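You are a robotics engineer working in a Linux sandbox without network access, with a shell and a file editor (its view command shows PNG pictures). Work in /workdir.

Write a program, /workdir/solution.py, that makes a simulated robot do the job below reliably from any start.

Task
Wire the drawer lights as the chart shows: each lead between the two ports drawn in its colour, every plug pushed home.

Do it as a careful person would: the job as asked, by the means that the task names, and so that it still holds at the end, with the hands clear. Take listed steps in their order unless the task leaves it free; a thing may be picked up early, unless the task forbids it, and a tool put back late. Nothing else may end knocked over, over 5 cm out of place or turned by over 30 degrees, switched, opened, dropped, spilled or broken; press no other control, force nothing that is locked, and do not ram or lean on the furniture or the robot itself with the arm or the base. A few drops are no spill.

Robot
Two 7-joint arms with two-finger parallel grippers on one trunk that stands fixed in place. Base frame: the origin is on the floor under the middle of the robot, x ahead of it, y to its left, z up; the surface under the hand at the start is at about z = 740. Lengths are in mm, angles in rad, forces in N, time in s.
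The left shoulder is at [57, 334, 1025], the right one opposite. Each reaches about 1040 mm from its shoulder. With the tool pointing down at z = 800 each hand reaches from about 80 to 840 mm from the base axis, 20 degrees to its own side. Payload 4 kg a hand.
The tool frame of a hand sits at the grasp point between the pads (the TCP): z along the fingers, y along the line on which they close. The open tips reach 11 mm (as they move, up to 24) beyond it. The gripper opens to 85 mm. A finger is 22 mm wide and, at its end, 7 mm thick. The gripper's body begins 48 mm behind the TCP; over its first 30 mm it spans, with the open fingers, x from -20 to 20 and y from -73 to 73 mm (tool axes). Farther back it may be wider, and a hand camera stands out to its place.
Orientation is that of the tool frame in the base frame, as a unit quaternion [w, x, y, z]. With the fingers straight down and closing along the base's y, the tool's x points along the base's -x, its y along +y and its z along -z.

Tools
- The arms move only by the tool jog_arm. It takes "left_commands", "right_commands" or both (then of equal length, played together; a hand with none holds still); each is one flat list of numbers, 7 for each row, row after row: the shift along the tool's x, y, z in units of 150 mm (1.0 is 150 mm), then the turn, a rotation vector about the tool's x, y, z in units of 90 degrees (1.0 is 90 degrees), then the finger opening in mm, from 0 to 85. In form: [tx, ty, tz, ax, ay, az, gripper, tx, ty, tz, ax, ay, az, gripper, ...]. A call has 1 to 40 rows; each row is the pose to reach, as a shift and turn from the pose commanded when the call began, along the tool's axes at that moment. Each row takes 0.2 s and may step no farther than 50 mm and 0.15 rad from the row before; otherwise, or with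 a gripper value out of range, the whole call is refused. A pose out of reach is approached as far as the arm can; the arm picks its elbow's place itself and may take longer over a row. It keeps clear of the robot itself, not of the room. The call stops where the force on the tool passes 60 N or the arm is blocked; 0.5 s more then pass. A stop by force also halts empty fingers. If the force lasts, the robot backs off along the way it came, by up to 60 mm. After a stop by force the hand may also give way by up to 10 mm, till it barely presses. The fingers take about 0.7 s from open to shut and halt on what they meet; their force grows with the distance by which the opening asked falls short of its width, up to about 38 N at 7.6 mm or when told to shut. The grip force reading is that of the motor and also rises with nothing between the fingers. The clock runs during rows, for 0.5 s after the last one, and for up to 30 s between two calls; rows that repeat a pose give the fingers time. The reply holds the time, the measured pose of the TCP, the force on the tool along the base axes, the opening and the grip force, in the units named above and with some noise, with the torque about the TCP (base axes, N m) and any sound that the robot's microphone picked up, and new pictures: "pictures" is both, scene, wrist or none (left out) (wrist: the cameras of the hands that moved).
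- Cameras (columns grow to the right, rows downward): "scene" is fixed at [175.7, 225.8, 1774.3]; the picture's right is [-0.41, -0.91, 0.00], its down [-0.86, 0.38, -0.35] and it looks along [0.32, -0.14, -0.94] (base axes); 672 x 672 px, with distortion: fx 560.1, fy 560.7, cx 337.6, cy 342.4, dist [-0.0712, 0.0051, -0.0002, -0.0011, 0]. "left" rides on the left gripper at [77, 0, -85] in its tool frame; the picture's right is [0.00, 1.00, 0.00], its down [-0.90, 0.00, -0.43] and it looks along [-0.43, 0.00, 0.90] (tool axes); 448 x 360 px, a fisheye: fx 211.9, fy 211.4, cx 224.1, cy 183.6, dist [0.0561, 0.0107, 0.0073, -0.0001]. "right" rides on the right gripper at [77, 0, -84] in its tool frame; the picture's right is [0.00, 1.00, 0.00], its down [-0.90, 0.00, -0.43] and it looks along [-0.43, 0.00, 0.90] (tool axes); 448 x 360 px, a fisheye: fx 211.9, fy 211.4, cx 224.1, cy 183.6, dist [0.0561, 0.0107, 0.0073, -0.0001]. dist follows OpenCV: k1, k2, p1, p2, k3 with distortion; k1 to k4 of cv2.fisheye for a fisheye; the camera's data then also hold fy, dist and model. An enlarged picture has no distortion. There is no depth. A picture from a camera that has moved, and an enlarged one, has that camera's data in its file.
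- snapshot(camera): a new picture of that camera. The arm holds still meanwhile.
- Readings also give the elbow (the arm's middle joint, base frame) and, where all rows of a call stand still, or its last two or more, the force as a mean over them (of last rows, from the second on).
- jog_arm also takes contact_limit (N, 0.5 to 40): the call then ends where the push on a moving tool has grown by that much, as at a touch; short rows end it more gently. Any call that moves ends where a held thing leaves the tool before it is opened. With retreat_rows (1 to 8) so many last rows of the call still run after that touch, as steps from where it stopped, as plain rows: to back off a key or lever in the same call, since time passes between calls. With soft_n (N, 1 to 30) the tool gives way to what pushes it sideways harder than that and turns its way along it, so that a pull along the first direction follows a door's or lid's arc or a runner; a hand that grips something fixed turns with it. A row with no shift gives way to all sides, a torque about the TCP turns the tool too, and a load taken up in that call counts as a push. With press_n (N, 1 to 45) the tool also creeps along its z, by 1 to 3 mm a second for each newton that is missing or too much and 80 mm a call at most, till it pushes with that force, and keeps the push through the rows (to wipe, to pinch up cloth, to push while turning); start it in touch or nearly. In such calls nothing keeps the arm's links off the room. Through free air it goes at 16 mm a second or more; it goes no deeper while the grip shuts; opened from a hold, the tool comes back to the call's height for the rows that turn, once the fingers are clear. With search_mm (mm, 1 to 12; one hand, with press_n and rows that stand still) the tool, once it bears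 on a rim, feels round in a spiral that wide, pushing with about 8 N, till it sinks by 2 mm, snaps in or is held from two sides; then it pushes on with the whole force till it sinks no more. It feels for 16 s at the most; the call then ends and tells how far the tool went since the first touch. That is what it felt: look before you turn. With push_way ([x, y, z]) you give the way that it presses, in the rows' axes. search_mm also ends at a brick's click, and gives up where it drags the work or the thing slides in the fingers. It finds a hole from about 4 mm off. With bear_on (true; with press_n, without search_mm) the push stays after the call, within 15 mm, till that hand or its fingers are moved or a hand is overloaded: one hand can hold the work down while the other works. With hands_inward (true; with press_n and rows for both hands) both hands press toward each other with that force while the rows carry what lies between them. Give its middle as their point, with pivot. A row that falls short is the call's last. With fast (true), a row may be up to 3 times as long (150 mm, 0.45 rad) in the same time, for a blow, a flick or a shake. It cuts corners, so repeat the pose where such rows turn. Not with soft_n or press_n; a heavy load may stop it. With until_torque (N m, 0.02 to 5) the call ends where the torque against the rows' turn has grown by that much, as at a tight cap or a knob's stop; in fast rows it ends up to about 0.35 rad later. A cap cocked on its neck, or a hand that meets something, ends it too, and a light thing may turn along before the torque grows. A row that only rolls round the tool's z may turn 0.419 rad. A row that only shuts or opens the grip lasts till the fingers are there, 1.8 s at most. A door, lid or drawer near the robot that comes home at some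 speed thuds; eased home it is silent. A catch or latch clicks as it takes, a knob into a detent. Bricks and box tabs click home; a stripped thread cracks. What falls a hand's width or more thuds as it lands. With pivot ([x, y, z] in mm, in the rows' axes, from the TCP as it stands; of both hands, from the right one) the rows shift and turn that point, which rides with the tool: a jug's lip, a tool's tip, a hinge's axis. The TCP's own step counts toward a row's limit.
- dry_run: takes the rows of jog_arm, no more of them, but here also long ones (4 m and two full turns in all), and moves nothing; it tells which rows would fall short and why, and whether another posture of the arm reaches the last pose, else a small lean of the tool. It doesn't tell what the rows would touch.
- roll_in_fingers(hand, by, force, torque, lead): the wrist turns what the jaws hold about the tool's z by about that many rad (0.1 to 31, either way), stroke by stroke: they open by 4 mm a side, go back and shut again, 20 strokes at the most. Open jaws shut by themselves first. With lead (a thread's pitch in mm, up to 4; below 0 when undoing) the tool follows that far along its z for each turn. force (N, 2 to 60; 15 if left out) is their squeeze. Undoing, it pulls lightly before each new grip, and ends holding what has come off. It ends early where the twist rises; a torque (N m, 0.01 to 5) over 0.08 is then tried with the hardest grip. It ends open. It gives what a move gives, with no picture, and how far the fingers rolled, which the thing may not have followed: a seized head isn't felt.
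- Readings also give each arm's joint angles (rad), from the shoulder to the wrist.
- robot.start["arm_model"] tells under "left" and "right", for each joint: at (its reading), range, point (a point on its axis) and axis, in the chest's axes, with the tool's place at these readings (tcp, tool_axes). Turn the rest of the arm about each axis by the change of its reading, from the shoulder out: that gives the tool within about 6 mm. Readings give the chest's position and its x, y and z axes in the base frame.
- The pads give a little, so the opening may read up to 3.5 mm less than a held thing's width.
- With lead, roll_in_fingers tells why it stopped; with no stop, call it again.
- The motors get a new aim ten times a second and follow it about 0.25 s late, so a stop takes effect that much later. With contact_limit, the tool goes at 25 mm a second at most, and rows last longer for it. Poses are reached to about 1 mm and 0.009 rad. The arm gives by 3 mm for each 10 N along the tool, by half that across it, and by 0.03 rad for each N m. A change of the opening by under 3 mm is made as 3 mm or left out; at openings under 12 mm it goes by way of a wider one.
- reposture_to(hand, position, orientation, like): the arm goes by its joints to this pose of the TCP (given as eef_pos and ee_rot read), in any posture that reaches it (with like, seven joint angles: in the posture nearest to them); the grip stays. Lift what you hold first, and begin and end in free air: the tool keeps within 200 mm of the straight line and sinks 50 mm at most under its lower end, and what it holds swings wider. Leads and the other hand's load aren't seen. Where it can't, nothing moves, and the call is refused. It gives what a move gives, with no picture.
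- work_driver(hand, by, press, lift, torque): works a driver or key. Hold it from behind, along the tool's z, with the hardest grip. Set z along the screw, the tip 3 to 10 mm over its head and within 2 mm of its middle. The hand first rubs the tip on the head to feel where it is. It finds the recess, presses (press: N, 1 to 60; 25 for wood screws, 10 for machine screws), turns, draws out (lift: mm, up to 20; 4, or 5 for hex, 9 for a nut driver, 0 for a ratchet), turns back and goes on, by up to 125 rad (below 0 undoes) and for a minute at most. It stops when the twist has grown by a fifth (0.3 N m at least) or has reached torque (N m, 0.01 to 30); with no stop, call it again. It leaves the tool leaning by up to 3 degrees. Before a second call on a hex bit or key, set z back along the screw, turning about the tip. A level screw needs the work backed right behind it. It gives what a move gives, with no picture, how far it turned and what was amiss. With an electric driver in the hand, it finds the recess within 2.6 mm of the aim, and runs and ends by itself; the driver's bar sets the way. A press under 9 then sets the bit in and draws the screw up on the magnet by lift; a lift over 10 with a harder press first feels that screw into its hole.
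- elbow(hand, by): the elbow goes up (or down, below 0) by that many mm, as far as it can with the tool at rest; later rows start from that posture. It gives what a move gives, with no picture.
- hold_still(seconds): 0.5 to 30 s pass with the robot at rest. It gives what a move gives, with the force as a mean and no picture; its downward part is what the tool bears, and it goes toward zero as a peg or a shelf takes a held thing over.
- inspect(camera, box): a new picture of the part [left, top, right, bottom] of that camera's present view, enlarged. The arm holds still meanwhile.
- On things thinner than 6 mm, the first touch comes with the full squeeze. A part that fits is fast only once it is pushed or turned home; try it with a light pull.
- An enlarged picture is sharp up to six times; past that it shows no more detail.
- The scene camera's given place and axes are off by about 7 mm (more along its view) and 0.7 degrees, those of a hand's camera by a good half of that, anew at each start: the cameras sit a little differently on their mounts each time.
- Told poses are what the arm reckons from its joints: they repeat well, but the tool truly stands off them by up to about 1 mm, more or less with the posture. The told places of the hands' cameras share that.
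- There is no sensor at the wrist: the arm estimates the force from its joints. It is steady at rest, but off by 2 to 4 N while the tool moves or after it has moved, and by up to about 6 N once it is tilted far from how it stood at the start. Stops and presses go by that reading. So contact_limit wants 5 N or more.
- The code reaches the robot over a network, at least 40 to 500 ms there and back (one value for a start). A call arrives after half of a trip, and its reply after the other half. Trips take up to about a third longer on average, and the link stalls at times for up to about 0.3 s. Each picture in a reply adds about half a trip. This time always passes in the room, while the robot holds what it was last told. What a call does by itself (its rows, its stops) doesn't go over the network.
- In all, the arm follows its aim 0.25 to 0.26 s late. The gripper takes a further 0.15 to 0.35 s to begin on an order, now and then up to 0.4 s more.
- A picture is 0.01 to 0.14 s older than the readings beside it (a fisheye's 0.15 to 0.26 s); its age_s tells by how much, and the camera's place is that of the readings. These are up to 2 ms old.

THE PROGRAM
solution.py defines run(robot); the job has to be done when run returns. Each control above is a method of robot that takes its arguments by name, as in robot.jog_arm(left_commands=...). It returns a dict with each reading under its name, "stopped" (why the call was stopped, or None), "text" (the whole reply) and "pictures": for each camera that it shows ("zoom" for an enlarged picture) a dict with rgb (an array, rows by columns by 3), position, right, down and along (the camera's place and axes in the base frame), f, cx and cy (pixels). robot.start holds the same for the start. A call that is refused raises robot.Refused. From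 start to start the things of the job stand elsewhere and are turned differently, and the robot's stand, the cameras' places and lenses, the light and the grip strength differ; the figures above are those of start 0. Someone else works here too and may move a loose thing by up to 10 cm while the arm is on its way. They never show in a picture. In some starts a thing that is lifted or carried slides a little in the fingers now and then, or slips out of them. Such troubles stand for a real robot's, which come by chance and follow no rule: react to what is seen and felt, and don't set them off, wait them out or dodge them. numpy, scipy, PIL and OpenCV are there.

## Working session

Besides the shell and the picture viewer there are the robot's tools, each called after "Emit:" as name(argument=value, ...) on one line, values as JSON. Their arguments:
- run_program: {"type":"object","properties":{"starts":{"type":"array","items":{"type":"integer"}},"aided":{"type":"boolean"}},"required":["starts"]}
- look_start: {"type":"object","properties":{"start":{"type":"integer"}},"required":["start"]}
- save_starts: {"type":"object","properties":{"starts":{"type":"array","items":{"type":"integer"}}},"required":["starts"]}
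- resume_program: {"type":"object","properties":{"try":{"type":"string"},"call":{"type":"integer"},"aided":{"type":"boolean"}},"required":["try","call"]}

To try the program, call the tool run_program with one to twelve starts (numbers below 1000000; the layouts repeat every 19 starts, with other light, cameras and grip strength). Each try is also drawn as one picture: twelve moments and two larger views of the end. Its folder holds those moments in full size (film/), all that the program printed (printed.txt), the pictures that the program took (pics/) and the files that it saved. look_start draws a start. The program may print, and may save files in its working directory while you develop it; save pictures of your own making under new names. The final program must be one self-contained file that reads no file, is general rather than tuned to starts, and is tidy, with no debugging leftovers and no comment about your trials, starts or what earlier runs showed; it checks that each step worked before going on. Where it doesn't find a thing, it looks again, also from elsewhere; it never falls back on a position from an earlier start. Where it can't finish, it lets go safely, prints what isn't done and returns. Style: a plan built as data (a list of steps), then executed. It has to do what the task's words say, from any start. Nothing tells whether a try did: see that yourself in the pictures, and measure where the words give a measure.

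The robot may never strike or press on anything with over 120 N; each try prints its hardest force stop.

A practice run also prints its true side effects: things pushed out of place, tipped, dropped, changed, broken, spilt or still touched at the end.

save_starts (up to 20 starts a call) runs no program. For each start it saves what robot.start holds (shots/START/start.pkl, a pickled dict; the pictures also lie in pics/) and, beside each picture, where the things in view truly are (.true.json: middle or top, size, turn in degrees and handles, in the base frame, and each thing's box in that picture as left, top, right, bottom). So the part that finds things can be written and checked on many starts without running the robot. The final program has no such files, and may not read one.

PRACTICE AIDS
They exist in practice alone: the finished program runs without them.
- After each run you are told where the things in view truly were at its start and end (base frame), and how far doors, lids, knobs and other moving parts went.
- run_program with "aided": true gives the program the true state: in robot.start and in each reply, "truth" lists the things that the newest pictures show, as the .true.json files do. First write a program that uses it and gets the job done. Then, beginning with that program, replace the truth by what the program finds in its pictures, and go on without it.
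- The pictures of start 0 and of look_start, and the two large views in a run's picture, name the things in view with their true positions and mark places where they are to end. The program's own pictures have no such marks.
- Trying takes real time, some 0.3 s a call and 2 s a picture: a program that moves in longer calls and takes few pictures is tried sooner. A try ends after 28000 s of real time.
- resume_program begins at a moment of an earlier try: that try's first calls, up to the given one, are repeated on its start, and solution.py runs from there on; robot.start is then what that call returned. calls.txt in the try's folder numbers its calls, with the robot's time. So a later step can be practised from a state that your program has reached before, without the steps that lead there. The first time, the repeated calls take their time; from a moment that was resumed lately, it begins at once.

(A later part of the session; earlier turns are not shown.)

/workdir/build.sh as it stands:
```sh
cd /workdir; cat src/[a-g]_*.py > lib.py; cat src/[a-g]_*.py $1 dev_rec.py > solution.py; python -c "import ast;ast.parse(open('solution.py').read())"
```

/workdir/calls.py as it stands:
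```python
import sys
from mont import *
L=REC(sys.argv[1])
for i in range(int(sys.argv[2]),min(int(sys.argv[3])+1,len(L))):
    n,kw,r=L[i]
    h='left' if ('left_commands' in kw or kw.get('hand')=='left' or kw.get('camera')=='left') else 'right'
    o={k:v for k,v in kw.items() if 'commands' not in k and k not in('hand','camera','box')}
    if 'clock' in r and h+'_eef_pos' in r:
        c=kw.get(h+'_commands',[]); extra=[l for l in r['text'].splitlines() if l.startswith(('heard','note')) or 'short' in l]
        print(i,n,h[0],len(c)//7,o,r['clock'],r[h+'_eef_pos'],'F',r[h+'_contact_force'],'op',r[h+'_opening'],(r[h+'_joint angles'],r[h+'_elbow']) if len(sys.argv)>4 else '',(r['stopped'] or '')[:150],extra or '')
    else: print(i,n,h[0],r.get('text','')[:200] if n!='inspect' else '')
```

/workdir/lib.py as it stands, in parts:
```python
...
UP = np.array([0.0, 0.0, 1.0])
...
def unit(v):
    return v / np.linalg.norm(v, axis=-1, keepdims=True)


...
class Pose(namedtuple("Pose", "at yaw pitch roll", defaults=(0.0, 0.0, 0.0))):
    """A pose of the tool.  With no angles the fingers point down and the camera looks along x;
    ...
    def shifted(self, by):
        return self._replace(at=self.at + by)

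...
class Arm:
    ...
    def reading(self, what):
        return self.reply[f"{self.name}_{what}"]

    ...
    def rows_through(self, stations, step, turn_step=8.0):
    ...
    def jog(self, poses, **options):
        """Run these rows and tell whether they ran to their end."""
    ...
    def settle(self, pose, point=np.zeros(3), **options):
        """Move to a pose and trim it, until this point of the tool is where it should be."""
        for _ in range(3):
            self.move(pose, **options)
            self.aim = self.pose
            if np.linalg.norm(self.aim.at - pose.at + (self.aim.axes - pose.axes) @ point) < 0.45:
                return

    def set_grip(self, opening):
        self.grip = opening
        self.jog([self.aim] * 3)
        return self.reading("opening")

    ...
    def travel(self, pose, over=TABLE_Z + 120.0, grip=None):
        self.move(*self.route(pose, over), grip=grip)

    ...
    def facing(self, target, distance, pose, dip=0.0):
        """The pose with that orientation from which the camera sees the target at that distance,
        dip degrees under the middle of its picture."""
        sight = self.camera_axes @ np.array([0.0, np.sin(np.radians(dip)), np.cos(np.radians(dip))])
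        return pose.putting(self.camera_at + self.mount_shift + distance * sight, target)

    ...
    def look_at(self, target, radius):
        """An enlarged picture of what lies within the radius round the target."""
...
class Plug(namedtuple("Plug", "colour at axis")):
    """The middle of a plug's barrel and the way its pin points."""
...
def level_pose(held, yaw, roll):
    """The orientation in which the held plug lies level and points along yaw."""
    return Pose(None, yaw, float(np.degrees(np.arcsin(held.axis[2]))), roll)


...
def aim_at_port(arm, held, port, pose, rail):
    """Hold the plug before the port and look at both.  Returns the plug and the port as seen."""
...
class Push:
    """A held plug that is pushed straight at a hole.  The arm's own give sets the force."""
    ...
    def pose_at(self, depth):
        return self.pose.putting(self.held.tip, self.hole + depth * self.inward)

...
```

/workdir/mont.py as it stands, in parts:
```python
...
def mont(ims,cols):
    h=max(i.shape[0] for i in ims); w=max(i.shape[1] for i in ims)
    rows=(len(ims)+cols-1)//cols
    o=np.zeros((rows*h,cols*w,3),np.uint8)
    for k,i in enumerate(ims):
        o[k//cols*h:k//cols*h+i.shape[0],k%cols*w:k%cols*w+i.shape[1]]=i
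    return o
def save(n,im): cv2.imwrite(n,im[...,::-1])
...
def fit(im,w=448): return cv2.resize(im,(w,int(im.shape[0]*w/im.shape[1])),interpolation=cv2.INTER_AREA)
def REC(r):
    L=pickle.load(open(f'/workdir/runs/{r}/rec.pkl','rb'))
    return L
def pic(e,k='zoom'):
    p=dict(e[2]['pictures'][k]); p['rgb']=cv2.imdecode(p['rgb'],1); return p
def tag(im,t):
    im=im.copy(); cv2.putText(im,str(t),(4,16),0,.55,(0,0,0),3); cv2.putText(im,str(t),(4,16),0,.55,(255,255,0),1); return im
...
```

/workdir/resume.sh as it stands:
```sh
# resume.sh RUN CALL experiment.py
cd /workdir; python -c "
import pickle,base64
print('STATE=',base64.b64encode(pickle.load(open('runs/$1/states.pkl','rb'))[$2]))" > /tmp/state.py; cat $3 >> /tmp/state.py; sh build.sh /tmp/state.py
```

```bash
cd /workdir && grep -E "take|push|search|eased|home\?|hole off" runs/018_start9/dev.txt | sed 's/it sank and bears again, or is held from two sides.*//' | cut -c1-150 | head -75
```

```text
[111]  take green [ 531. -277.  746.] right [-30.   0.   0.] port 6 cost 5 clock 161.3
[128]   hole off [-0.   -0.16  0.18] [0.83]
[132]   push 12.0 tip [ 0.9  0.6 -0.7] [-8.7, -0.3, 3.1] [-0.1 -0.7 -0.1]  206.0
[134]   search tip [ 3.9 -0.2  0.1] [-1.1, 1.6, -2.2] [ 2.  -7.5 -2.6]  223.8 stopped in row 5 (right hand): 
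[136]   push 20.0 tip [ 3.7  0.3 -0.3] [-13.8, -3.1, 5.0] [ 0.2 -1.3 -0.3]  226.6
[137]   push 27.0 tip [ 4.6  0.3 -0.5] [-19.3, -5.8, 6.1] [ 0.4 -1.7 -0.5]  227.8
[138]   push 34.0 tip [ 9.1  0.4 -0.8] [-18.8, -4.7, 5.8] [ 0.2 -1.8 -0.5] heard: snap 229.3
[139]   push 12.0 tip [ 9.1  0.3 -0.7] [-10.3, -2.2, 3.0] [ 0.1 -1.3 -0.3] heard: snap 230.9
[140]   eased [ 9.   0.2 -0.7] [-0.1, 1.4, -0.1]
[144]   home? green [ 0.4 -0.5  0. ] 1.0
[148]  take green [ 433. -232.  746.] right [-90.   0.   0.] port 9 cost 4 clock 240.9
[166]   hole off [-0.   -0.03 -0.3 ] [0.75]
[170]   push 12.0 tip [ 1.5  0.3 -0.6] [-9.1, -0.8, 1.0] [ 0.1  7.5 -0.1]  278.5
[172]   search tip [ 3.4 -0.3 -0.1] [-1.2, -1.3, -1.3] [0.6 6.1 0.4]  290.4 stopped in row 5 (right hand): 
[174]   push 20.0 tip [ 4.2  0.1 -0.2] [-15.6, -2.9, 4.9] [ 0.3  7.7 -0.3]  293.3
[175]   push 27.0 tip [ 9.2  0.2 -0.4] [-16.4, -1.6, 5.6] [ 0.2  7.7 -0.2] heard: snap 294.7
[176]   push 12.0 tip [ 9.3  0.1 -0.3] [-12.1, -1.1, 4.2] [ 0.2  7.9 -0.1] heard: snap 295.9
[177]   eased [ 9.3  0.1 -0.3] [-0.3, 1.0, 0.1]
[181]   home? green [ 0.7 -0.2  0. ] 1.0
[185]  take black [ 460. -164.  746.] right [-20.   0.   0.] port 13 cost 5 clock 305.7
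[202]   hole off [-0.   -0.25 -0.46] [0.85]
[206]   push 12.0 tip [-0.9  0.2 -0.2] [-14.0, -0.1, 5.2] [-0.1 -0.7 -0.2]  345.3
[208]   search tip [2.5 0.1 1.2] [-1.5, 0.2, 0.2] [-0.1 -0.1 -0.6]  355.3 stopped in row 5 (right hand): 
[213]   hole off [-0.   -0.04 -0.32] [0.86]
[217]   push 12.0 tip [ 1.8  0.1 -1.1] [-8.6, 0.6, 1.9] [-0.  -0.1  0. ]  365.5
[219]   search tip [4.8 1.1 7.7] [-9.2, -0.3, -0.5] [ 0.1 -0.3 -3.1]  380.2 
[221]   push 20.0 tip [ 7.3 -0.3 -0.3] [-24.4, 0.7, 6.1] [-0.1 -1.1 -0.3]  383.1
[222]   push 27.0 tip [13.6  0.4  0.8] [-24.1, 0.4, 5.7] [-0.1 -0.3 -0.2]  384.5
[223]   push 34.0 tip [13.3  0.4  0.5] [-35.5, 3.1, 9.4] [ 0.1 -1.6 -0.6]  386.3
[224]   push 42.0 tip [13.2  0.4  0.4] [-36.3, 4.6, 8.9] [ 0.2 -2.3 -0.8]  387.5
[225]   push 12.0 tip [13.6  0.4  0.8] [-21.6, 0.5, 5.6] [-0.1 -0.2 -0.3]  390.0
[226]   eased [13.6  0.3  0.9] [-11.0, 0.7, 2.3]
[231]   home? black [-3.7  1.1 -0. ] 0.81
[234]   home? black [-4.1  1.1 -0. ] 0.79
[238]   push 20.0 tip [ 5.  -0.1 -0.5] [-15.4, 0.6, 5.6] [-0.  -1.   0.1]  409.0
[239]   push 27.0 tip [ 9.1  0.  -0.9] [-18.1, 1.2, 4.8] [-0.  -1.   0.1] heard: snap 410.4
[240]   push 12.0 tip [ 9.  -0.  -0.9] [-12.6, 1.5, 3.2] [-0.  -0.8  0. ] heard: snap 411.7
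[241]   eased [ 9.1  0.1 -0.8] [0.1, 1.4, -2.7]
[246]   home? black [ 0.6 -0.   0. ] 0.96
[250]  take black [ 470. -235.  746.] right [100.   0.   0.] port 11 cost 2 clock 424.1
[267]   hole off [ 0.    0.09 -0.16] [0.48]
[271]   push 12.0 tip [ 3.7 -0.4 -0. ] [-6.3, 0.3, 1.1] [ 0.  -0.3 -0.3]  458.2
[272]   push 20.0 tip [ 8.3 -0.5 -0.1] [-10.8, -0.6, 2.6] [ 0.  -0.6 -0.5] heard: snap 459.9
[273]   push 12.0 tip [ 9.  -0.2 -0.1] [-11.1, 0.1, 3.1] [ 0.1 -0.6 -0.5] heard: snap 460.9
[274]   eased [ 9.  -0.3 -0.1] [-2.0, 0.8, -0.6]
[278]   home? black [ 0.6 -0.1  0. ] 0.96
[284]  take purple [550.  61. 746.] right [-30.   0.   0.] port 10 cost 18 clock 469.5
[303]   hole off [-0.   -0.35 -0.17] [0.72]
[307]   push 12.0 tip [ 4.3 -0.2 -0.1] [-8.7, 0.5, 2.0] [ 0.1 -0.2 -0.2]  522.2
[308]   push 20.0 tip [ 9.4 -0.2  0. ] [-11.3, -0.8, 1.9] [ 0.  -0.3 -0.3] heard: snap 523.9
[309]   push 12.0 tip [ 9.3 -0.2 -0. ] [-13.9, -0.4, 2.3] [ 0.1 -0.5 -0.3] heard: snap 524.9
[310]   eased [ 9.3 -0.2  0.1] [-3.6, 0.7, -0.9]
[314]   home? purple [ 0.4 -0.1 -0. ] 1.0
[318]  take purple [484.  17. 746.] right [40.  0.  0.] port 12 cost 9 clock 534.3
[335]   hole off [-0.   -0.07  0.03] [0.81]
[338]   push 12.0 tip [ 2.1  0.4 -0.7] [-8.6, 0.7, 0.8] [ 0.1 -0.7  0. ]  574.2
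[340]   search tip [ 4.2 -0.  -0.4] [-9.7, 0.7, 2.6] [-0.  -1.8  0.3]  592.5 
[342]   push 20.0 tip [ 9.4  0.1 -0. ] [-20.5, -0.7, 5.8] [-0.  -0.7  0.1] heard: snap 595.4
[343]   push 12.0 tip [ 9.4  0.1 -0.1] [-23.1, -0.7, 6.6] [ 0.1 -0.8  0.1] heard: snap 596.4
[344]   eased [ 9.4  0.1 -0.1] [-10.5, 0.1, 1.6]
[349]   home? purple [ 0.4 -0.   0. ] 1.0
[355]  take blue [456. 228. 746.] right [10.  0.  0.] port 8 cost 6 clock 606.2
[371]  take blue [448. 268. 746.] left [10.  0. -0.] port 5 cost 11 clock 635.0
[389]   hole off [-0.   -0.03  0.39] [0.72]
[392]   push 12.0 tip [ 4.  -0.4 -0.8] [-8.0, -1.3, 2.4] [-0.  -0.8  0. ]  673.4
[393]   push 20.0 tip [ 8.7 -0.2 -1. ] [-10.1, -2.7, 1.9] [-0. -1.  0.] heard: snap 675.1
[394]   push 12.0 tip [ 9.6 -0.3 -0.9] [-9.9, -2.9, 1.7] [-0.1 -1.  -0. ] heard: snap 676.1
[395]   eased [ 9.7 -0.3 -0.8] [-0.8, -3.0, -1.6]
[399]   home? blue [ 0.5 -0.1  0. ] 1.0
[404]  take blue [462. 224. 746.] right [40.  0.  0.] port 8 cost 3 clock 632.2
[423]   hole off [-0.   -0.02  0.01] [0.86]
[427]   push 12.0 tip [ 3.4 -0.1 -1.6] [-7.7, 0.0, -0.6] [ 0.3 -0.3 -0.1]  732.8
[428]   push 20.0 tip [ 8.8 -0.2 -1.2] [-10.3, -1.0, -0.2] [ 0.5 -0.7  0. ] heard: snap 734.4
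[429]   push 12.0 tip [ 9.3 -0.3 -1.3] [-10.9, -1.5, 0.0] [ 0.5 -0.9  0. ] heard: snap 735.5
[430]   eased [ 9.3 -0.3 -1.3] [-1.1, 1.1, -2.9]
```

```bash
cd /workdir && cat > st.py <<'EOF'
import sys,re,glob,numpy as np
def nums(s): return [float(x) for x in re.findall(r'-?\d+\.?\d*(?:e-?\d+)?',s)]
rows=[]
for d in sorted(glob.glob(f'runs/{sys.argv[1]}_start*')):
    L=open(d+'/dev.txt').read().splitlines(); out=[]
    for i,l in enumerate(L):
        if ' take ' in l: take=l
        if 'hole off' in l:
            seq=[]; 
            for m in L[i+1:]:
                if 'push' in m:
                    v=nums(m.split('push')[1]); seq.append(('p',v[1:4],v[4:7],'snap' in m))
                elif 'search' in m: v=nums(m.split('search')[1]); seq.append(('s',v[0:3],v[3:6],'snap' in m))
                elif 'eased' in m: v=nums(m.split('eased')[1]); seq.append(('e',v[0:3],v[3:6],0))
                else: break
            if seq: rows.append((d[-1],l.split()[0],'left' in take,seq))
if __name__=='__main__':
  first=np.array([[*r[3][0][1],*r[3][0][2],r[2]] for r in rows])
  for lo,hi in ((-9,0),(0,.8),(.8,1.5),(1.5,2.2),(2.2,3),(3,5),(5,12)):
    s=first[(first[:,0]>lo)&(first[:,0]<=hi)]
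    if len(s): print(lo,hi,len(s),'y,z mean',s[:,1:3].mean(0).round(2),'sd',s[:,1:3].std(0).round(2),'F',s[:,3:6].mean(0).round(1),'left',s[:,6].mean().round(2))
  S=np.array([[*r[3][0][1],*r[3][1][1],r[2]] for r in rows if len(r[3])>1 and r[3][1][0]=='s'])
  ok=(S[:,3]>3)&(np.abs(S[:,4:6]).max(1)<3)
  for a in (0,1): s=S[ok&(S[:,6]==a)]; print('found by search',a,len(s),s[:,3:6].mean(0).round(2),s[:,3:6].std(0).round(2))
  print(S[~ok].round(1))
  for st in sorted({r[0] for r in rows}):
    print(st,[max(-p[2][0] for p in r[3] if p[0]=='p' and not p[3]).__round__() if any(p[0]=='p' and not p[3] for p in r[3]) else 0 for r in rows if r[0]==st and any(p[3] for p in r[3])], 'no snap',[r[1] for r in rows if r[0]==st and r[3][-1][0]=='e' and not any(p[3] for p in r[3])])
EOF
python st.py 018
```

```text
-9 0 3 y,z mean [ 0.17 -0.2 ] sd [0.21 0.  ] F [-14.7   1.7   5.9] left 0.67
0 0.8 14 y,z mean [ 0.07 -0.51] sd [0.33 0.32] F [-12.2  -1.5   4.6] left 0.36
0.8 1.5 18 y,z mean [-0.05 -0.5 ] sd [0.36 0.31] F [-10.3  -0.6   4. ] left 0.39
1.5 2.2 15 y,z mean [ 0.05 -0.69] sd [0.24 0.61] F [-9.8 -0.7  2.7] left 0.13
2.2 3 18 y,z mean [-0.16 -0.68] sd [0.34 0.41] F [-7.2 -0.6  1.7] left 0.67
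3 5 47 y,z mean [-0.19 -0.4 ] sd [0.21 0.48] F [-7.4 -0.1  1.8] left 0.66
found by search 0 30 [ 4.39 -0.11  0.01] [1.06 0.17 0.67]
found by search 1 22 [ 4.63 -0.27 -0.42] [0.79 0.23 0.98]
[[  1.6  -0.   -0.9   5.8  -0.4   5.5   0. ]
 [  0.3  -0.4  -1.    4.8  -2.1   7.8   1. ]
 [  1.   -0.5  -0.4   4.9   0.3   9.    1. ]
 [  2.8  -0.1  -0.4   6.   -0.1   9.1   1. ]
 [  0.3  -0.3  -1.1  15.3 -10.    6.9   1. ]
 [  0.5   0.4  -0.8   2.2  -0.1  -0.4   0. ]
 [  1.7   0.   -2.8   2.3   0.   -3.2   0. ]
 [  1.3  -0.2  -0.8   5.1  -0.3  -5.4   1. ]
 [  2.8   0.5  -0.8   5.5  -0.4  -8.4   0. ]
 [  0.8   0.7  -0.5  12.4   1.2  12.2   0. ]
 [  2.   -0.3  -0.5   6.    0.2   8.7   0. ]
 [ -0.9   0.2  -0.2   2.5   0.1   1.2   0. ]
 [  1.8   0.1  -1.1   4.8   1.1   7.7   0. ]]
0 [6, 9, 14, 18, 8, 12, 7, 9, 5, 14, 6, 11, 8] no snap ['[606]']
1 [22, 15, 13, 9, 13, 8, 18, 22, 12, 16, 5] no snap ['[283]', '[1021]', '[1187]']
3 [11, 16, 18, 10, 14, 13, 10, 5, 15, 7, 16, 16] no snap ['[388]', '[476]']
4 [6, 16, 17, 11, 15, 12, 7, 13, 14, 16, 14, 16, 12] no snap ['[455]', '[671]']
6 [8, 5, 21, 16, 9, 14, 7, 20, 9, 17, 10, 13, 10] no snap ['[506]']
7 [9, 16, 10, 15, 16, 6, 11, 15, 17, 9, 20, 21, 10] no snap ['[1142]']
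8 [12, 8, 9, 20, 8, 8, 14, 12, 6, 16, 20] no snap ['[130]', '[285]']
9 [19, 16, 6, 9, 9, 8, 8, 9, 19, 11, 6, 8, 23] no snap ['[213]']
```

```bash
cd /workdir && sed -n '/^\[185\]/,/^\[219\]/p' runs/018_start9/dev.txt | cut -c1-160; cat > x6.py <<'EOF'

def experiment(job):
    rail=job.rail; arm=job.right; number=NUMBER
    port=rail.ports[number]; place=port.seen.get(arm.name,port.at)
    held=Plug(port.colour,np.array(HELD[:3]),unit(np.array(HELD[3:])))
    pose=level_pose(held,rail.yaw,0.)
    held,hole=aim_at_port(arm,held,place,pose,rail)
    pose=level_pose(held,rail.yaw,0.)
    for y,z in [(0,z) for z in (0,.5,1,1.5,2,2.5,3,-.5,-1,-1.5)]+[(y,1) for y in (.5,1,1.5,-.5,-1,-1.5)]:
        push=Push(arm,held,hole+np.array([0,y,z]),pose,rail)
        arm.settle(push.pose_at(-2.5),held.tip,step=4.)
        t0=push.tip-hole
        arm.jog(arm.rows_through([push.pose_at(9.)],2.)+[push.pose_at(9.)])
        print(y,z,'from',t0.round(1),'to',(push.tip-hole).round(1),arm.reading('contact_force'),arm.reading('wrist_torque'),np.round(arm.pose[1:],1),arm.heard)
        arm.jog(arm.rows_through([push.pose_at(-6.)],3.))
    aim_at_port(arm,held,place,pose,rail)
EOF
```

```text
[185]  take black [ 460. -164.  746.] right [-20.   0.   0.] port 13 cost 5 clock 305.7
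[188]   first [ 456.  -166.4  746.2] -8.2 1.0 guess [ 460. -164.  746.] -20
[191]   plug [ 455.4 -166.6  747.5] -8.2 -0.2 1.0 [ 0. 15.] over table 1.2
[191]   grasp z 768.2 shift 0.0
[195]   opening 12.8 held [-3.4 -0.3 21.2] [-1.    -0.002  0.003] [-0.2  0.4  0.6]
[198]   in hand [-2.6 -0.1 21.3] [-1.     0.001  0.004] tip [-24.2  -0.1  21.4] 1.0 12.8
[202]   in hand [-2.2 -0.4 21.3] [-1.     0.     0.005] tip [-23.8  -0.4  21.4] 1.0 12.8
[202]   hole off [-0.   -0.25 -0.46] [0.85]
[206]   push 12.0 tip [-0.9  0.2 -0.2] [-14.0, -0.1, 5.2] [-0.1 -0.7 -0.2]  345.3
[208]   search tip [2.5 0.1 1.2] [-1.5, 0.2, 0.2] [-0.1 -0.1 -0.6]  355.3 stopped in row 5 (right hand): it sank and bears again, or is held from two sides; the
[213]   in hand [-2.4 -0.1 21.3] [-1.    -0.     0.005] tip [-24.   -0.1  21.4] 1.0 12.8
[213]   hole off [-0.   -0.04 -0.32] [0.86]
[217]   push 12.0 tip [ 1.8  0.1 -1.1] [-8.6, 0.6, 1.9] [-0.  -0.1  0. ]  365.5
[219]   search tip [4.8 1.1 7.7] [-9.2, -0.3, -0.5] [ 0.1 -0.3 -3.1]  380.2 
```

```bash
cd /workdir && (echo "NUMBER=13; HELD=[-2.6,-.1,21.3,-1,0.001,0.004]"; cat x6.py) > /tmp/x.py && sh resume.sh 018_start9 199 /tmp/x.py
```

```text
(no output)
```

Emit:
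resume_program(try="018_start9", call=199)

```text
start 9: the program ran to its end; ended at 439 s after 73 calls; force stops 0; side effects: lr black lead a is still touched; picture: runs/019_start9/film.png
truly, at the start (base frame, mm): orange lead middle [318.0, 174.0, 744.0]; orange plug middle [420.0, 171.0, 747.0], turned -106.0 degrees; orange plug middle [425.0, 142.0, 746.0], turned -98.0 degrees; red lead middle [307.0, 399.0, 743.0]; red plug middle [417.0, 408.0, 746.0], turned -97.0 degrees; red plug middle [411.0, 362.0, 746.0], turned -97.0 degrees; yellow lead middle [394.0, -31.0, 743.0]; yellow plug middle [493.0, -77.0, 746.0], turned -126.0 degrees; yellow plug middle [466.0, -114.0, 746.0], turned -126.0 degrees; blue lead middle [347.0, 225.0, 744.0]; blue plug middle [448.0, 270.0, 746.0], turned -76.0 degrees; blue plug middle [455.0, 229.0, 746.0], turned -77.0 degrees; green lead middle [421.0, -248.0, 743.0]; green plug middle [529.0, -276.0, 746.0], turned -124.0 degrees; green plug middle [504.0, -314.0, 746.0], turned -124.0 degrees; purple lead middle [442.0, 89.0, 743.0]
truly, at the end (base frame, mm): orange lead middle [318.0, 174.0, 744.0]; orange plug middle [420.0, 171.0, 747.0], turned -106.0 degrees; orange plug middle [425.0, 142.0, 746.0], turned -98.0 degrees; red lead middle [307.0, 399.0, 743.0]; red plug middle [417.0, 408.0, 746.0], turned -97.0 degrees; red plug middle [411.0, 362.0, 746.0], turned -97.0 degrees; yellow lead middle [394.0, -31.0, 743.0]; yellow plug middle [493.0, -77.0, 746.0], turned -126.0 degrees; yellow plug middle [466.0, -113.0, 747.0], turned -126.0 degrees; blue lead middle [347.0, 225.0, 744.0]; blue plug middle [448.0, 270.0, 746.0], turned -76.0 degrees; blue plug middle [455.0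, 229.0, 746.0], turned -77.0 degrees; green lead middle [492.0, -47.0, 758.0]; green plug middle [592.0, 35.0, 774.0], turned -89.0 degrees; green plug middle [592.0, -119.0, 774.0], turned -90.0 degrees; purple lead middle [442.0, 89.0, 743.0]
```

```bash
cd /workdir && cut -c1-200 runs/019*/dev.txt
```

```text
[4]   in hand [-2.5  0.1 21.3] [-1.     0.001  0.004] tip [-24.1   0.1  21.4] 1.0 12.8
[4]   hole off [ 0.    0.04 -0.26] [0.86]
[8] 0 0 from [-2.4 -0.5  0.4] to [-0.9 -0.7 -0.7] [-17.7, -0.7, 6.7] [-0.14, 0.32, -0.06] [-0.2 -0.9 -0.3] 
[12] 0 0.5 from [-2.6  0.2  0.1] to [-0.1  0.2  0.3] [-16.2, 0.0, 5.8] [-0.13, 0.38, -0.03] [ 0.5 -0.9 -0.2] 
[17] 0 1 from [-2.4 -0.   1.2] to [3.3 0.1 1.1] [-12.1, 1.2, 5.5] [-0.07, 0.33, -0.03] [-0.  -0.5  0.1] 
[22] 0 1.5 from [-2.7  0.1  1.4] to [3.2 0.1 1.3] [-12.4, 0.7, 4.3] [-0.02, 0.14, -0.01] [-0.3 -0.5  0.1] 
[25] 0 2 from [-2.5  0.2  1.8] to [2.6 0.1 0.9] [-11.8, 1.6, 2.2] [-0.11, 0.17, -0.05] [ 0.1 -0.8  0. ] 
[30] 0 2.5 from [-2.9 -0.3  2.3] to [2.8 0.2 1.1] [-12.2, 0.2, 3.1] [-0.09, 0.14, -0.06] [ 0.  -0.5 -0.3] 
[35] 0 3 from [-3.  -0.1  3.6] to [2.7 0.3 0.9] [-11.2, 0.6, 2.7] [-0.08, 0.31, -0.01] [ 0.1 -0.6 -0.1] 
[38] 0 -0.5 from [-2.5  0.2 -0.7] to [-0.6  0.2 -0.8] [-17.5, 0.1, 6.2] [0.02, 0.38, -0.07] [ 0.1 -0.9 -0.1] 
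[41] 0 -1 from [-2.5  0.2 -1.3] to [-1.  -0.1 -1.1] [-19.1, -0.1, 6.7] [-0.07, 0.36, -0.05] [ 0.  -1.  -0.2] 
[44] 0 -1.5 from [-2.3  0.  -1.6] to [-1.  -0.3 -1. ] [-18.7, 0.1, 6.4] [-0.04, 0.43, -0.08] [-0.  -0.9  0.1] 
[49] 0.5 1 from [-3.   0.3  0.7] to [0.5 0.4 0.3] [-16.6, 0.2, 5.9] [-0.07, 0.28, -0.07] [-0.1 -1.1 -0.2] 
[52] 1 1 from [-2.3  1.1  0.7] to [2.5 0.  0.9] [-11.9, -0.1, 4.1] [-0.21, 0.18, -0.07] [-0.2 -0.7 -0.2] 
[55] 1.5 1 from [-2.3  1.5  1.3] to [2.6 0.2 1. ] [-11.6, -1.9, 3.6] [-0.09, 0.21, -0.13] [-0.3 -0.5 -0.1] 
[59] -0.5 1 from [-2.6 -0.3  1.4] to [2.5 0.1 1. ] [-11.8, 1.7, 4.1] [-0.23, 0.04, 0.01] [ 0.  -0.3 -0.2] 
[64] -1 1 from [-1.6 -0.5  0.3] to [2.8 0.1 1. ] [-9.7, 1.0, 3.0] [0.06, 0.33, 0.02] [ 0.2 -0.6  0.1] 
[69] -1.5 1 from [-2.6 -1.4  1.3] to [2.9 0.  0.8] [-11.2, 2.2, 3.5] [-0.11, 0.26, -0.03] [ 0.3 -0.3 -0.3] 
[73]   in hand [-2.5  0.2 21.3] [-1.     0.     0.005] tip [-24.1   0.2  21.4] 1.0 12.8
[73]   hole off [ 0.    0.18 -0.11] [0.84]
```

```bash
cd /workdir && python - <<'EOF'
from mont import *
for r in ('018_start1','018_start7','018_start8','018_start0','018_start4'):
    L=REC(r)
    for i,(n,kw,rep) in enumerate(L):
        if n=='jog_arm' and 'text' in rep:
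            for h in('left','right'):
                F=np.linalg.norm(rep[h+'_contact_force'])
                s=rep['stopped'] or ''
                if (s and 'asked' not in s and 'sank' not in s and 'felt' not in s and h+'_commands' in kw) : print(r,i,h,rep[h+'_eef_pos'],round(F),{k:v for k,v in kw.items() if 'comm' not in k},s[:200])
            if 'pop' in rep['text'] or 'thud' in rep['text']: print(r,i,[l for l in rep['text'].splitlines() if 'heard' in l])
EOF
grep -E "take|lead:|laid|pinch" runs/018_start1/dev.txt | cut -c1-130 | sed -n 1,75p
```

```text
018_start1 143 right [543.7, -176.6, 803.8] 2 {} stopped in row 4 (right hand): the held thing left the tool; the commanded pose is now the measured one
018_start1 415 ['heard: thud']
018_start1 636 left [452.1, 165.8, 912.5] 16 {} stopped in row 4 (left hand): the force on the tool passed its limit at 101 N (the readings are from after the stop); the commanded pose is now the measured one
018_start1 637 left [450.0, 169.7, 930.0] 3 {} stopped in row 3 (left hand): the force on the tool passed its limit at 91 N (the readings are from after the stop); the commanded pose is now the measured one
018_start7 344 right [440.4, 84.4, 892.2] 3 {} stopped in row 5 (right hand): the force on the tool passed its limit at 80 N (the readings are from after the stop); the commanded pose is now the measured one
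018_start7 1180 right [529.2, -57.8, 793.0] 3 {} stopped in row 7 (right hand): the held thing left the tool; the commanded pose is now the measured one
018_start7 1183 right [531.8, -56.5, 791.5] 2 {} stopped in row 4 (right hand): the force on the tool passed its limit at 60 N (the readings are from after the stop); the commanded pose is now the measured one
018_start8 135 right [543.0, 37.1, 809.3] 2 {'press_n': 10.0, 'search_mm': 4.0, 'push_way': [-0.9999990556789695, 1.971850478768308e-18, -0.001374278417650901]} stopped in row 5 (right hand): the held thing left the tool; the commanded pose is now the measured one
018_start8 1067 left [457.3, 257.4, 779.9] 2 {'contact_limit': 8.0} stopped in row 8 (left hand): the held thing left the tool; the commanded pose is now the measured one
[116]  take purple [488.  56. 746.] right [-0.  0.  0.] port 12 cost 4 clock 194.5
[155]  take purple [411.  83. 746.] right [80.  0.  0.] port 10 cost 1 clock 289.6
[191]  take yellow [417.  42. 746.] left [-20.   0.  -0.] port 4 cost 3 clock 371.1
[227]  take yellow [397.  64. 746.] left [-80.   0.  -0.] port 7 cost 1 clock 456.5
[264]  take blue [437. 416. 746.] left [-20.   0.  -0.] port 5 cost 10 clock 526.9
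[318]  take blue [487. 334. 746.] left [70.  0. -0.] port 8 cost 5 clock 643.9
[352]  take red [344. 363. 746.] left [70.  0. -0.] port 2 cost -2 clock 719.9
[388]  take red [448. 203. 746.] left [90.  0. -0.] port 3 cost 17 clock 783.7
[404] plug 2 of the red lead: the red plug has shifted in the fingers
[407]   laid down [414. 276. 767.] -33 meant [414. 277. 764.]
[428]  take red [442. 312. 746.] left [-112.    0.    0.] port None cost 159 clock 840.2
[431]   pinch [480. 330. 746.] -112 [ 0.5 -0.3  2.7]
[432] plug 2 of the red lead: the fingers missed the red cable
[441]  take red [439. 320. 746.] left [170.   0.  -0.] port 3 cost 31 clock 871.5
[444] plug 2 of the red lead: the red plug does not lie as it seemed
[460]  take red [459. 315. 746.] left [-10.   0.  -0.] port 3 cost 85 clock 908.8
[463] plug 2 of the red lead: the red plug does not lie as it seemed
[479]  take red [435. 316. 746.] left [-112.    0.    0.] port None cost 199 clock 940.4
[482]   pinch [476. 342. 746.] -112 [ 0.  -0.2  0.6]
[486]   laid down [464. 348. 766.] -112 meant [388. 294. 764.]
[487] plug 2 of the red lead: the plug was drawn to a clear place first
[503]  take red [454. 287. 746.] left [100.   0.  -0.] port 3 cost 87 clock 989.0
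[506] plug 2 of the red lead: no red plug lies where it was seen
[522]  take red [532. 407. 746.] left [10.  0.  0.] port None cost 204 clock 1024.0
[525]   pinch [482. 398. 746.] 10 [ 0.5  0.2 -0.2]
[526] plug 2 of the red lead: the fingers missed the red cable
[553]  take red [532. 386. 746.] left [46.  0.  0.] port None cost 160 clock 1081.0
[556]   pinch [501. 374. 746.] 46 [1.6 0.9 4.7]
[557] plug 2 of the red lead: the fingers missed the red cable
[575]  take red [443. 315. 746.] left [10.  0.  0.] port None cost 235 clock 1122.5
[578]   pinch [404. 312. 746.] 10 [-0.3  0.1 -0. ]
[579] plug 2 of the red lead: the fingers missed the red cable
[609]  take red [459. 247. 746.] left [-100.    0.   -0.] port 3 cost 60 clock 1182.0
[612] plug 2 of the red lead: no red plug lies where it was seen
[616]  take orange [471. 159. 746.] left [-10.   0.  -0.] port 0 cost 33 clock 1194.8
[631] plug 1 of the orange lead: the left arm met something on its way to [507. 524. 822.]
[634]   laid down [439. 190. 782.] -8 meant [354. 218. 764.]
[636] plug 1 of the orange lead: the left arm met something on its way to [429. 187. 985.]
[637] plug 1 of the orange lead: the left arm met something on its way to [429. 187. 985.]
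[641]  take orange [444. 178. 746.] left [-0.  0. -0.] port 0 cost 34 clock 1242.1
[647] plug 1 of the orange lead: the orange plug could not be measured
[653]  take orange [444. 178. 746.] left [-0.  0. -0.] port 0 cost 54 clock 1259.8
[659] plug 1 of the orange lead: the orange plug could not be measured
[684]  take orange [444. 177. 746.] left [-4.  0.  0.] port None cost 195 clock 1308.0
[687]   pinch [369. 185. 746.] -4 [0.  0.1 0.3]
[691]   laid down [380. 282. 767.] 0 meant [379. 282. 764.]
[692] plug 1 of the orange lead: the plug was drawn to a clear place first
[696]  take orange [462. 278. 746.] left [10.  0. -0.] port 0 cost 19 clock 1336.4
[707] plug 1 of the orange lead: the left arm met something on its way to [458. 278. 768.]
[713]  take orange [462. 279. 746.] left [10.  0. -0.] port 0 cost 40 clock 1361.6
[722] plug 1 of the orange lead: the left arm met something on its way to [458. 278. 768.]
[745]  take orange [419. 271. 746.] left [170.   0.  -0.] port 0 cost 93 clock 1413.5
[748] plug 1 of the orange lead: the orange plug does not lie as it seemed
[769]  take orange [421. 274. 746.] left [180.   0.  -0.] port 0 cost 111 clock 1458.2
[772] plug 1 of the orange lead: the orange plug does not lie as it seemed
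[793]  take orange [453. 261. 746.] left [-30.   0.  -0.] port 1 cost 50 clock 1504.6
[804] plug 2 of the orange lead: the left arm met something on its way to [451. 262. 768.]
[829]  take orange [462. 279. 746.] left [16.  0.  0.] port None cost 193 clock 1563.8
[832]   pinch [389. 263. 746.] 16 [ 0.1 -0.3  0.2]
[836]   laid down [380. 339. 767.] 0 meant [379. 339. 764.]
[837] plug 2 of the orange lead: the plug was drawn to a clear place first
[841]  take orange [459. 336. 746.] left [-0.  0. -0.] port 0 cost 7 clock 1591.0
[851] plug 2 of the orange lead: the left arm met something on its way to [454. 336. 768.]
[857]  take orange [449. 318. 746.] left [-40.   0.  -0.] port 1 cost 17 clock 1615.2
[868] plug 2 of the orange lead: the left arm met something on its way to [445. 322. 768.]
[874]  take orange [460. 336. 746.] left [-0.  0. -0.] port 0 cost 27 clock 1641.8
[885] plug 2 of the orange lead: the left arm met something on its way to [455. 336. 768.]
[908]  take orange [420. 340. 746.] left [170.   0.  -0.] port 0 cost 82 clock 1696.5
[911] plug 2 of the orange lead: the orange plug does not lie as it seemed
[932]  take orange [422. 338. 746.] left [160.   0.  -0.] port 0 cost 107 clock 1742.5
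[935] plug 2 of the orange lead: the orange plug does not lie as it seemed
[956]  take orange [459. 337. 746.] left [-0.  0.  0.] port None cost 194 clock 1789.0
[959]   pinch [372. 337. 746.] 0 [-0.   0.4  0.6]
[963]   laid down [380. 411. 766.] 0 meant [380. 412. 764.]
[964] plug 2 of the orange lead: the plug was drawn to a clear place first
```

```bash
cd /workdir && python calls.py 018_start1 626 639 j | cut -c1-260; python calls.py 018_start7 340 346 j | cut -c1-260; python - <<'EOF'
from mont import *
L=REC('018_start1')
ids=[i for i in (387,394,403,427,440,478,521,615,622,640,647,695,702,712,840,847)]
ims=[]
for i in ids:
    while L[i][0]!='inspect': i-=1
    ims.append(tag(fit(pic(L[i])['rgb'],400)[:400],i))
save('v/a.png',mont(ims,4))
EOF
```

```text
626 jog_arm l 11 {'contact_limit': 9.0} 1214.0 [472.5, 158.6, 768.2] F [1.2, -0.8, 0.5] op 19.5 ([1.038, 0.976, 1.066, 1.878, 2.087, -0.986, 0.717], [245.9, 32.1, 1256.0])  
627 jog_arm l 3 {} 1215.8 [472.6, 158.6, 768.1] F [0.9, -0.6, 0.5] op 12.9 ([1.037, 0.977, 1.066, 1.878, 2.087, -0.986, 0.717], [245.9, 32.1, 1256.0])  
628 jog_arm l 16 {'contact_limit': 10.0} 1219.9 [457.9, 161.4, 823.8] F [1.9, -1.4, -0.7] op 12.9 ([1.108, 0.869, 1.166, 1.895, 2.204, -1.056, 0.658], [213.0, 43.1, 1292.2])  
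629 hold_still r 0 {'seconds': 0.7} 1221.5 [400.7, -330.1, 1040.0] F [-2.7, 2.7, 1.0] op 22.2 ([-0.84, 0.201, -0.986, 1.754, -2.972, -1.281, -0.185], [106.1, -394.1, 1437.9])  
630 inspect l 
631 jog_arm l 24 {'contact_limit': 12.0} 1224.9 [445.1, 187.5, 824.1] F [1.9, -4.2, -0.6] op 12.9 ([1.079, 0.829, 1.166, 1.972, 2.204, -1.012, 0.717], [216.2, 57.1, 1305.1]) stopped in row 3 (left hand): the force on the tool changed by as much as was asked; t
632 jog_arm l 15 {'contact_limit': 8.0} 1227.3 [438.7, 187.7, 813.9] F [2.9, -5.0, -0.7] op 12.9 ([1.084, 0.836, 1.148, 2.002, 2.182, -0.979, 0.716], [215.9, 55.1, 1303.0]) stopped in row 6 (left hand): the force on the tool changed by as much as was asked; th
633 jog_arm l 12 {'contact_limit': 6.0} 1230.3 [439.8, 189.8, 782.2] F [2.0, -3.6, 0.9] op 12.9 ([1.037, 0.887, 1.075, 2.016, 2.108, -0.922, 0.757], [235.9, 51.0, 1286.2]) stopped in row 11 (left hand): the force on the tool changed by as much as was asked; th
634 jog_arm l 3 {} 1232.2 [439.2, 190.5, 781.5] F [1.7, -2.5, 1.2] op 23.8 ([1.035, 0.89, 1.075, 2.016, 2.11, -0.922, 0.756], [236.0, 50.2, 1284.8])  
635 jog_arm l 6 {} 1234.4 [440.3, 187.0, 847.5] F [8.7, -10.4, -6.4] op 24.6 ([1.117, 0.78, 1.206, 1.965, 2.267, -1.04, 0.639], [199.8, 64.1, 1319.9])  
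636 jog_arm l 5 {} 1237.0 [452.1, 165.8, 912.5] F [9.9, -4.8, -11.8] op 19.9 ([1.236, 0.7, 1.354, 1.894, 2.325, -1.14, 0.443], [161.0, 72.9, 1343.2]) stopped in row 4 (left hand): the force on the tool passed its limit at 101 N (the readings are from after the
637 jog_arm l 3 {} 1238.3 [450.0, 169.7, 930.0] F [1.7, -2.7, 0.2] op 20.3 ([1.26, 0.675, 1.386, 1.869, 2.379, -1.171, 0.398], [151.9, 77.7, 1348.9]) stopped in row 3 (left hand): the force on the tool passed its limit at 91 N (the readings are from after the 
638 jog_arm l 3 {} 1240.4 [429.6, 186.0, 985.4] F [2.4, -2.7, -0.2] op 20.7 ([1.29, 0.607, 1.461, 1.761, 2.532, -1.36, 0.3], [139.1, 97.0, 1366.9])  
639 hold_still r 0 {'seconds': 0.7} 1242.1 [400.6, -330.1, 1040.0] F [-1.4, 0.3, 0.2] op 22.2 ([-0.838, 0.201, -0.986, 1.754, -2.972, -1.281, -0.185], [106.1, -394.1, 1437.9])  
340 jog_arm r 12 {'contact_limit': 8.0} 530.3 [414.6, 100.2, 814.0] F [6.0, 3.4, -0.7] op 12.8 ([0.497, 0.946, -0.747, 1.407, -2.44, -1.044, -1.271], [361.0, -173.9, 1275.0]) stopped in row 6 (right hand): the force on the tool changed by as much as was asked;
341 jog_arm r 12 {'contact_limit': 6.0} 533.3 [416.1, 99.5, 769.2] F [7.6, 2.5, 2.8] op 12.8 ([0.52, 1.016, -0.705, 1.414, -2.403, -0.984, -1.297], [372.2, -158.9, 1250.2])  
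342 jog_arm r 3 {} 535.7 [417.9, 100.4, 770.5] F [1.7, 1.4, 0.5] op 24.3 ([0.52, 1.014, -0.703, 1.408, -2.403, -0.986, -1.295], [372.2, -158.9, 1250.2])  
343 jog_arm r 7 {} 537.7 [421.6, 99.8, 845.2] F [17.5, 8.9, -8.6] op 24.8 ([0.494, 0.913, -0.763, 1.354, -2.473, -1.124, -1.243], [354.0, -180.1, 1286.0])  
344 jog_arm r 13 {} 539.2 [440.4, 84.4, 892.2] F [-2.2, 1.1, -0.8] op 18.4 ([0.304, 0.75, -0.812, 1.566, -2.52, -0.846, -1.203], [333.1, -251.9, 1336.1]) stopped in row 5 (right hand): the force on the tool passed its limit at 80 N (the readings are from after
345 jog_arm r 11 {} 542.0 [400.7, -330.7, 1041.8] F [0.8, 1.6, 0.1] op 23.7 ([-0.96, 0.255, -1.175, 1.749, -2.901, -1.3, -0.271], [110.0, -417.9, 1432.9])  
346 jog_arm l 7 {} 544.0 [427.9, 99.6, 984.3] F [-1.9, 0.5, -0.1] op 19.5 ([1.388, 0.679, 1.419, 1.656, 2.463, -1.408, 0.126], [120.0, 66.9, 1348.1])  
```

View /workdir/v/a.png

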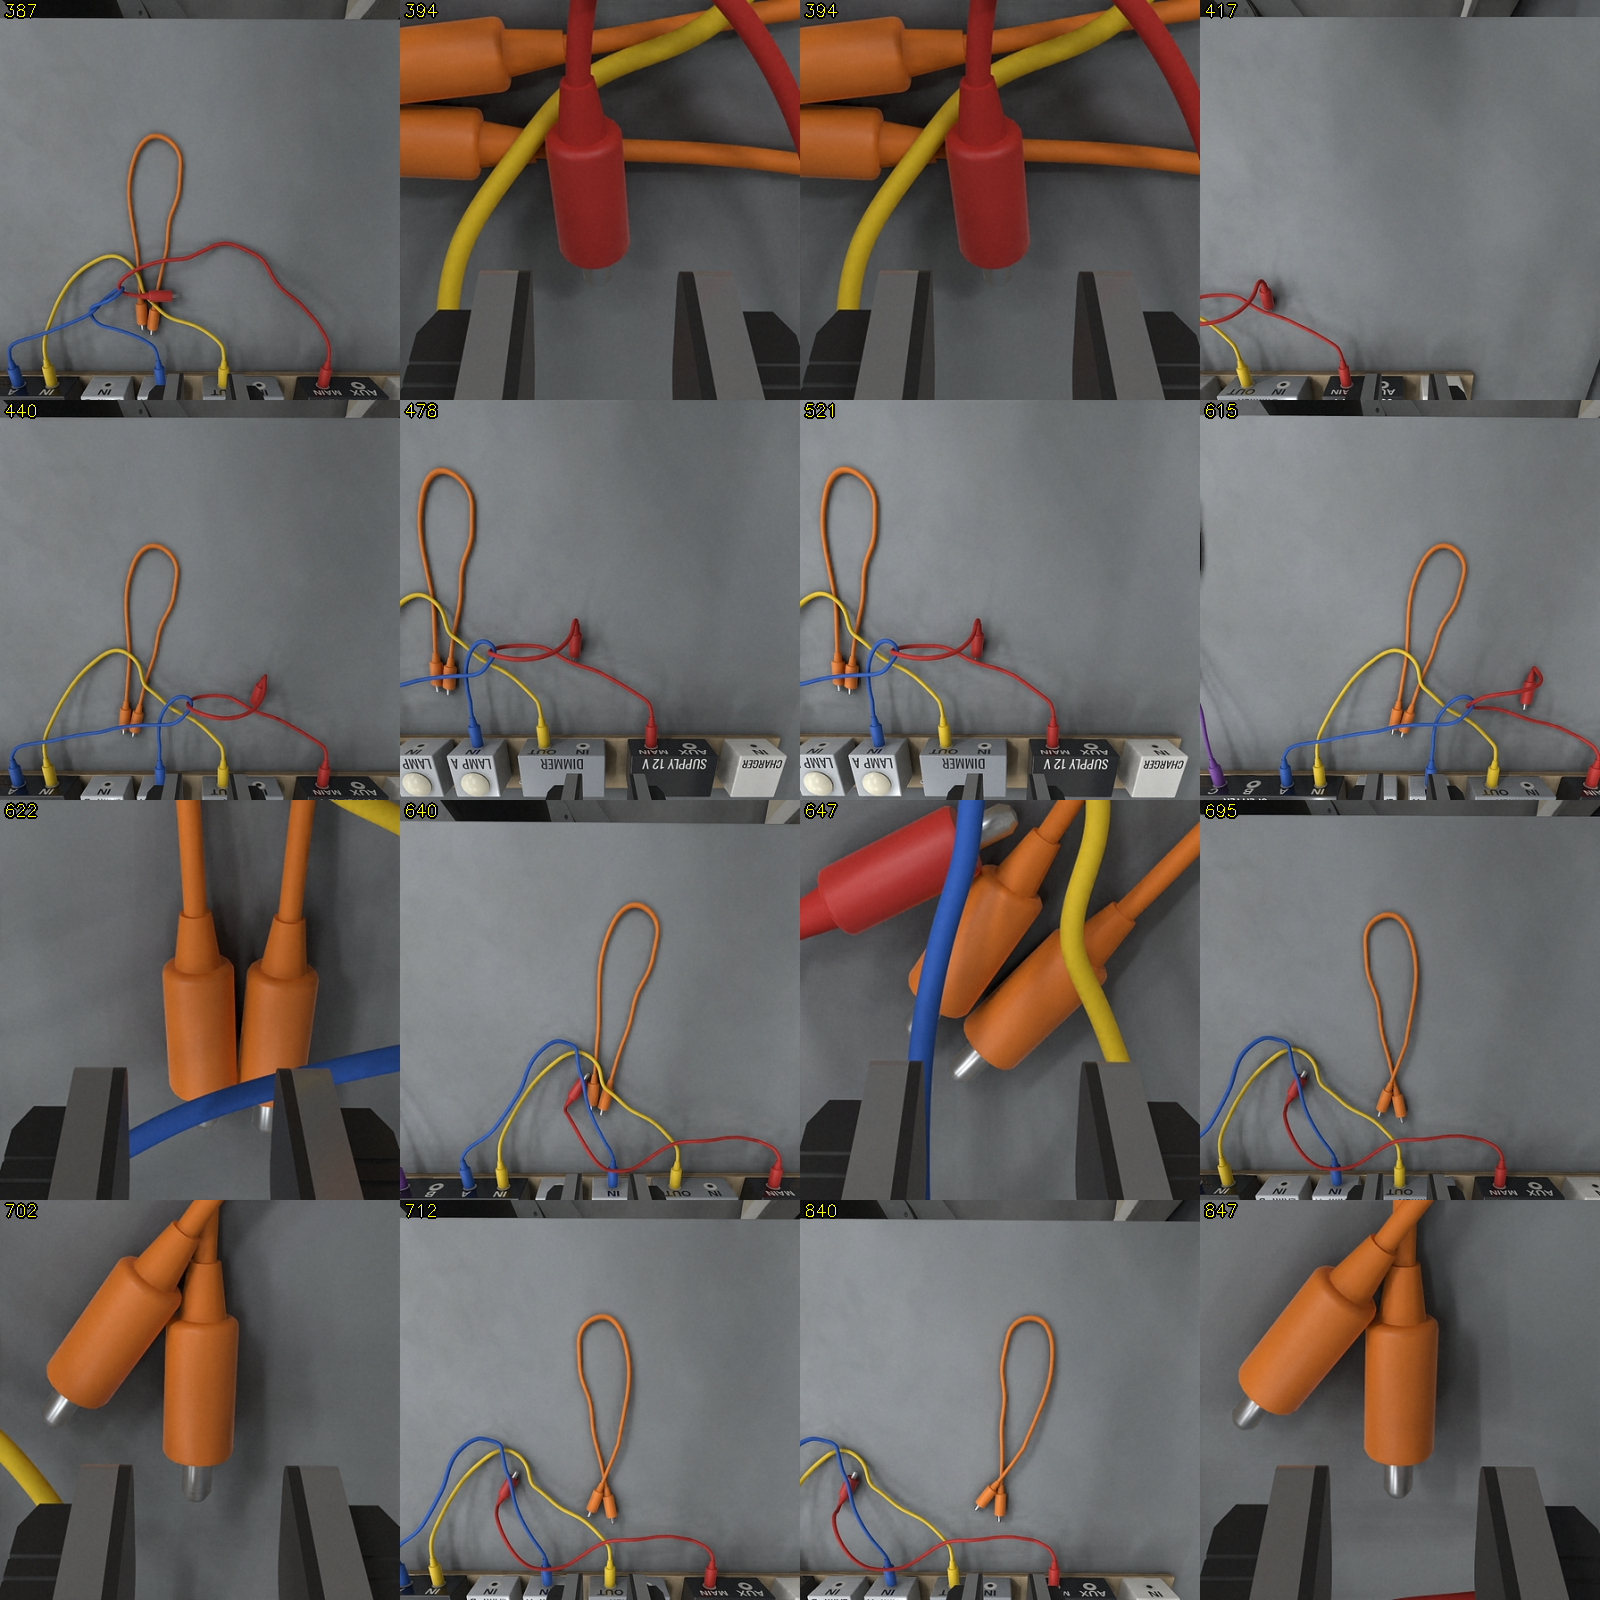

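```bash
cd /workdir && cat > x7.py <<'EOF'

def experiment(job):
    robot=job.left.robot; arm=job.right
    t=job.left.pose.at
    def show():
        arm.look_at(job.left.pose.at-[0,0,10],70.)
        robot.snapshot(camera='left')
    arm.travel(arm.facing(t,300.,Pose(None,70.,50.)))
    show()
    job.left.set_grip(85.); show(); print(job.left.reading('contact_force'))
    job.left.jog(job.left.rows_through([job.left.aim.shifted(60*UP)],5.),contact_limit=6.); show(); print(job.left.reading('contact_force'),job.left.pose)
EOF
sh resume.sh 018_start1 635 x7.py; python - <<'EOF'
from mont import *
ims=[]
for s in (0,4,8,12,15,17):
    im=S(s)['pictures']['scene']['rgb']; ims.append(tag(fit(im,530),s))
save('v/b.png',mont(ims,3))
EOF
```

```text
(no output)
```

Emit:
resume_program(try="018_start1", call=635)

```text
start 1: the program ran to its end; ended at 1255 s after 13 calls; force stops 0; side effects: none; picture: runs/020_start1/film.png
truly, at the start (base frame, mm): orange lead middle [347.0, 247.0, 743.0]; orange plug middle [456.0, 241.0, 746.0], turned -105.0 degrees; orange plug middle [444.0, 197.0, 746.0], turned -105.0 degrees; red lead middle [251.0, 501.0, 743.0]; red plug middle [357.0, 477.0, 746.0], turned -117.0 degrees; red plug middle [338.0, 433.0, 747.0], turned -115.0 degrees; yellow lead middle [310.0, 61.0, 743.0]; yellow plug middle [419.0, 58.0, 746.0], turned -104.0 degrees; yellow plug middle [408.0, 13.0, 746.0], turned -104.0 degrees; blue lead middle [326.0, 430.0, 743.0]; blue plug middle [435.0, 417.0, 746.0], turned -109.0 degrees; blue plug middle [420.0, 374.0, 746.0], turned -109.0 degrees; green lead middle [390.0, -130.0, 744.0]; green plug middle [497.0, -151.0, 746.0], turned -114.0 degrees; green plug middle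 [479.0, -193.0, 746.0], turned -113.0 degrees; purple lead middle [382.0, 97.0, 743.0]
truly, at the end (base frame, mm): orange lead middle [341.0, 203.0, 743.0]; orange plug middle [447.0, 187.0, 746.0], turned -107.0 degrees; orange plug middle [442.0, 167.0, 747.0], turned -102.0 degrees; red lead middle [459.0, 302.0, 770.0]; red plug middle [541.0, 404.0, 774.0], turned -87.0 degrees; red plug middle [460.0, 278.0, 747.0], turned -144.0 degrees; yellow lead middle [453.0, 165.0, 760.0]; yellow plug middle [542.0, 279.0, 774.0], turned -89.0 degrees; yellow plug middle [540.0, 65.0, 774.0], turned -91.0 degrees; blue lead middle [463.0, 152.0, 779.0]; blue plug middle [541.0, 202.0, 775.0], turned -91.0 degrees; blue plug middle [541.0, 24.0, 774.0], turned -94.0 degrees; green lead middle [388.0, -136.0, 744.0]; green plug middle [497.0, -150.0, 747.0], turned -112.0 degrees; green plug middle [479.0, -193.0, 747.0], turned -107.0 degrees; purple lead middle [438.0, -110.0, 760.0]
```

```bash
cd /workdir && cut -c1-200 runs/020*/dev.txt; python - <<'EOF'
from mont import *
L=REC('020_start1')
ims=[tag(pic(e)['rgb'],i) for i,e in enumerate(L) if e[0]=='inspect']+[tag(pic(e,'left')['rgb'],i) for i,e in enumerate(L) if e[0]=='snapshot']
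save('v/a.png',mont(ims,3))
EOF
```

```text
[9] [1.9, -1.4, -0.6]
[13] [3.1, -1.1, 0.0] Pose(at=array([437.7, 190.3, 908.8]), yaw=np.float64(-8.261328950479644), pitch=np.float64(-0.13085499577764073), roll=np.float64(0.22042229840858496))
```

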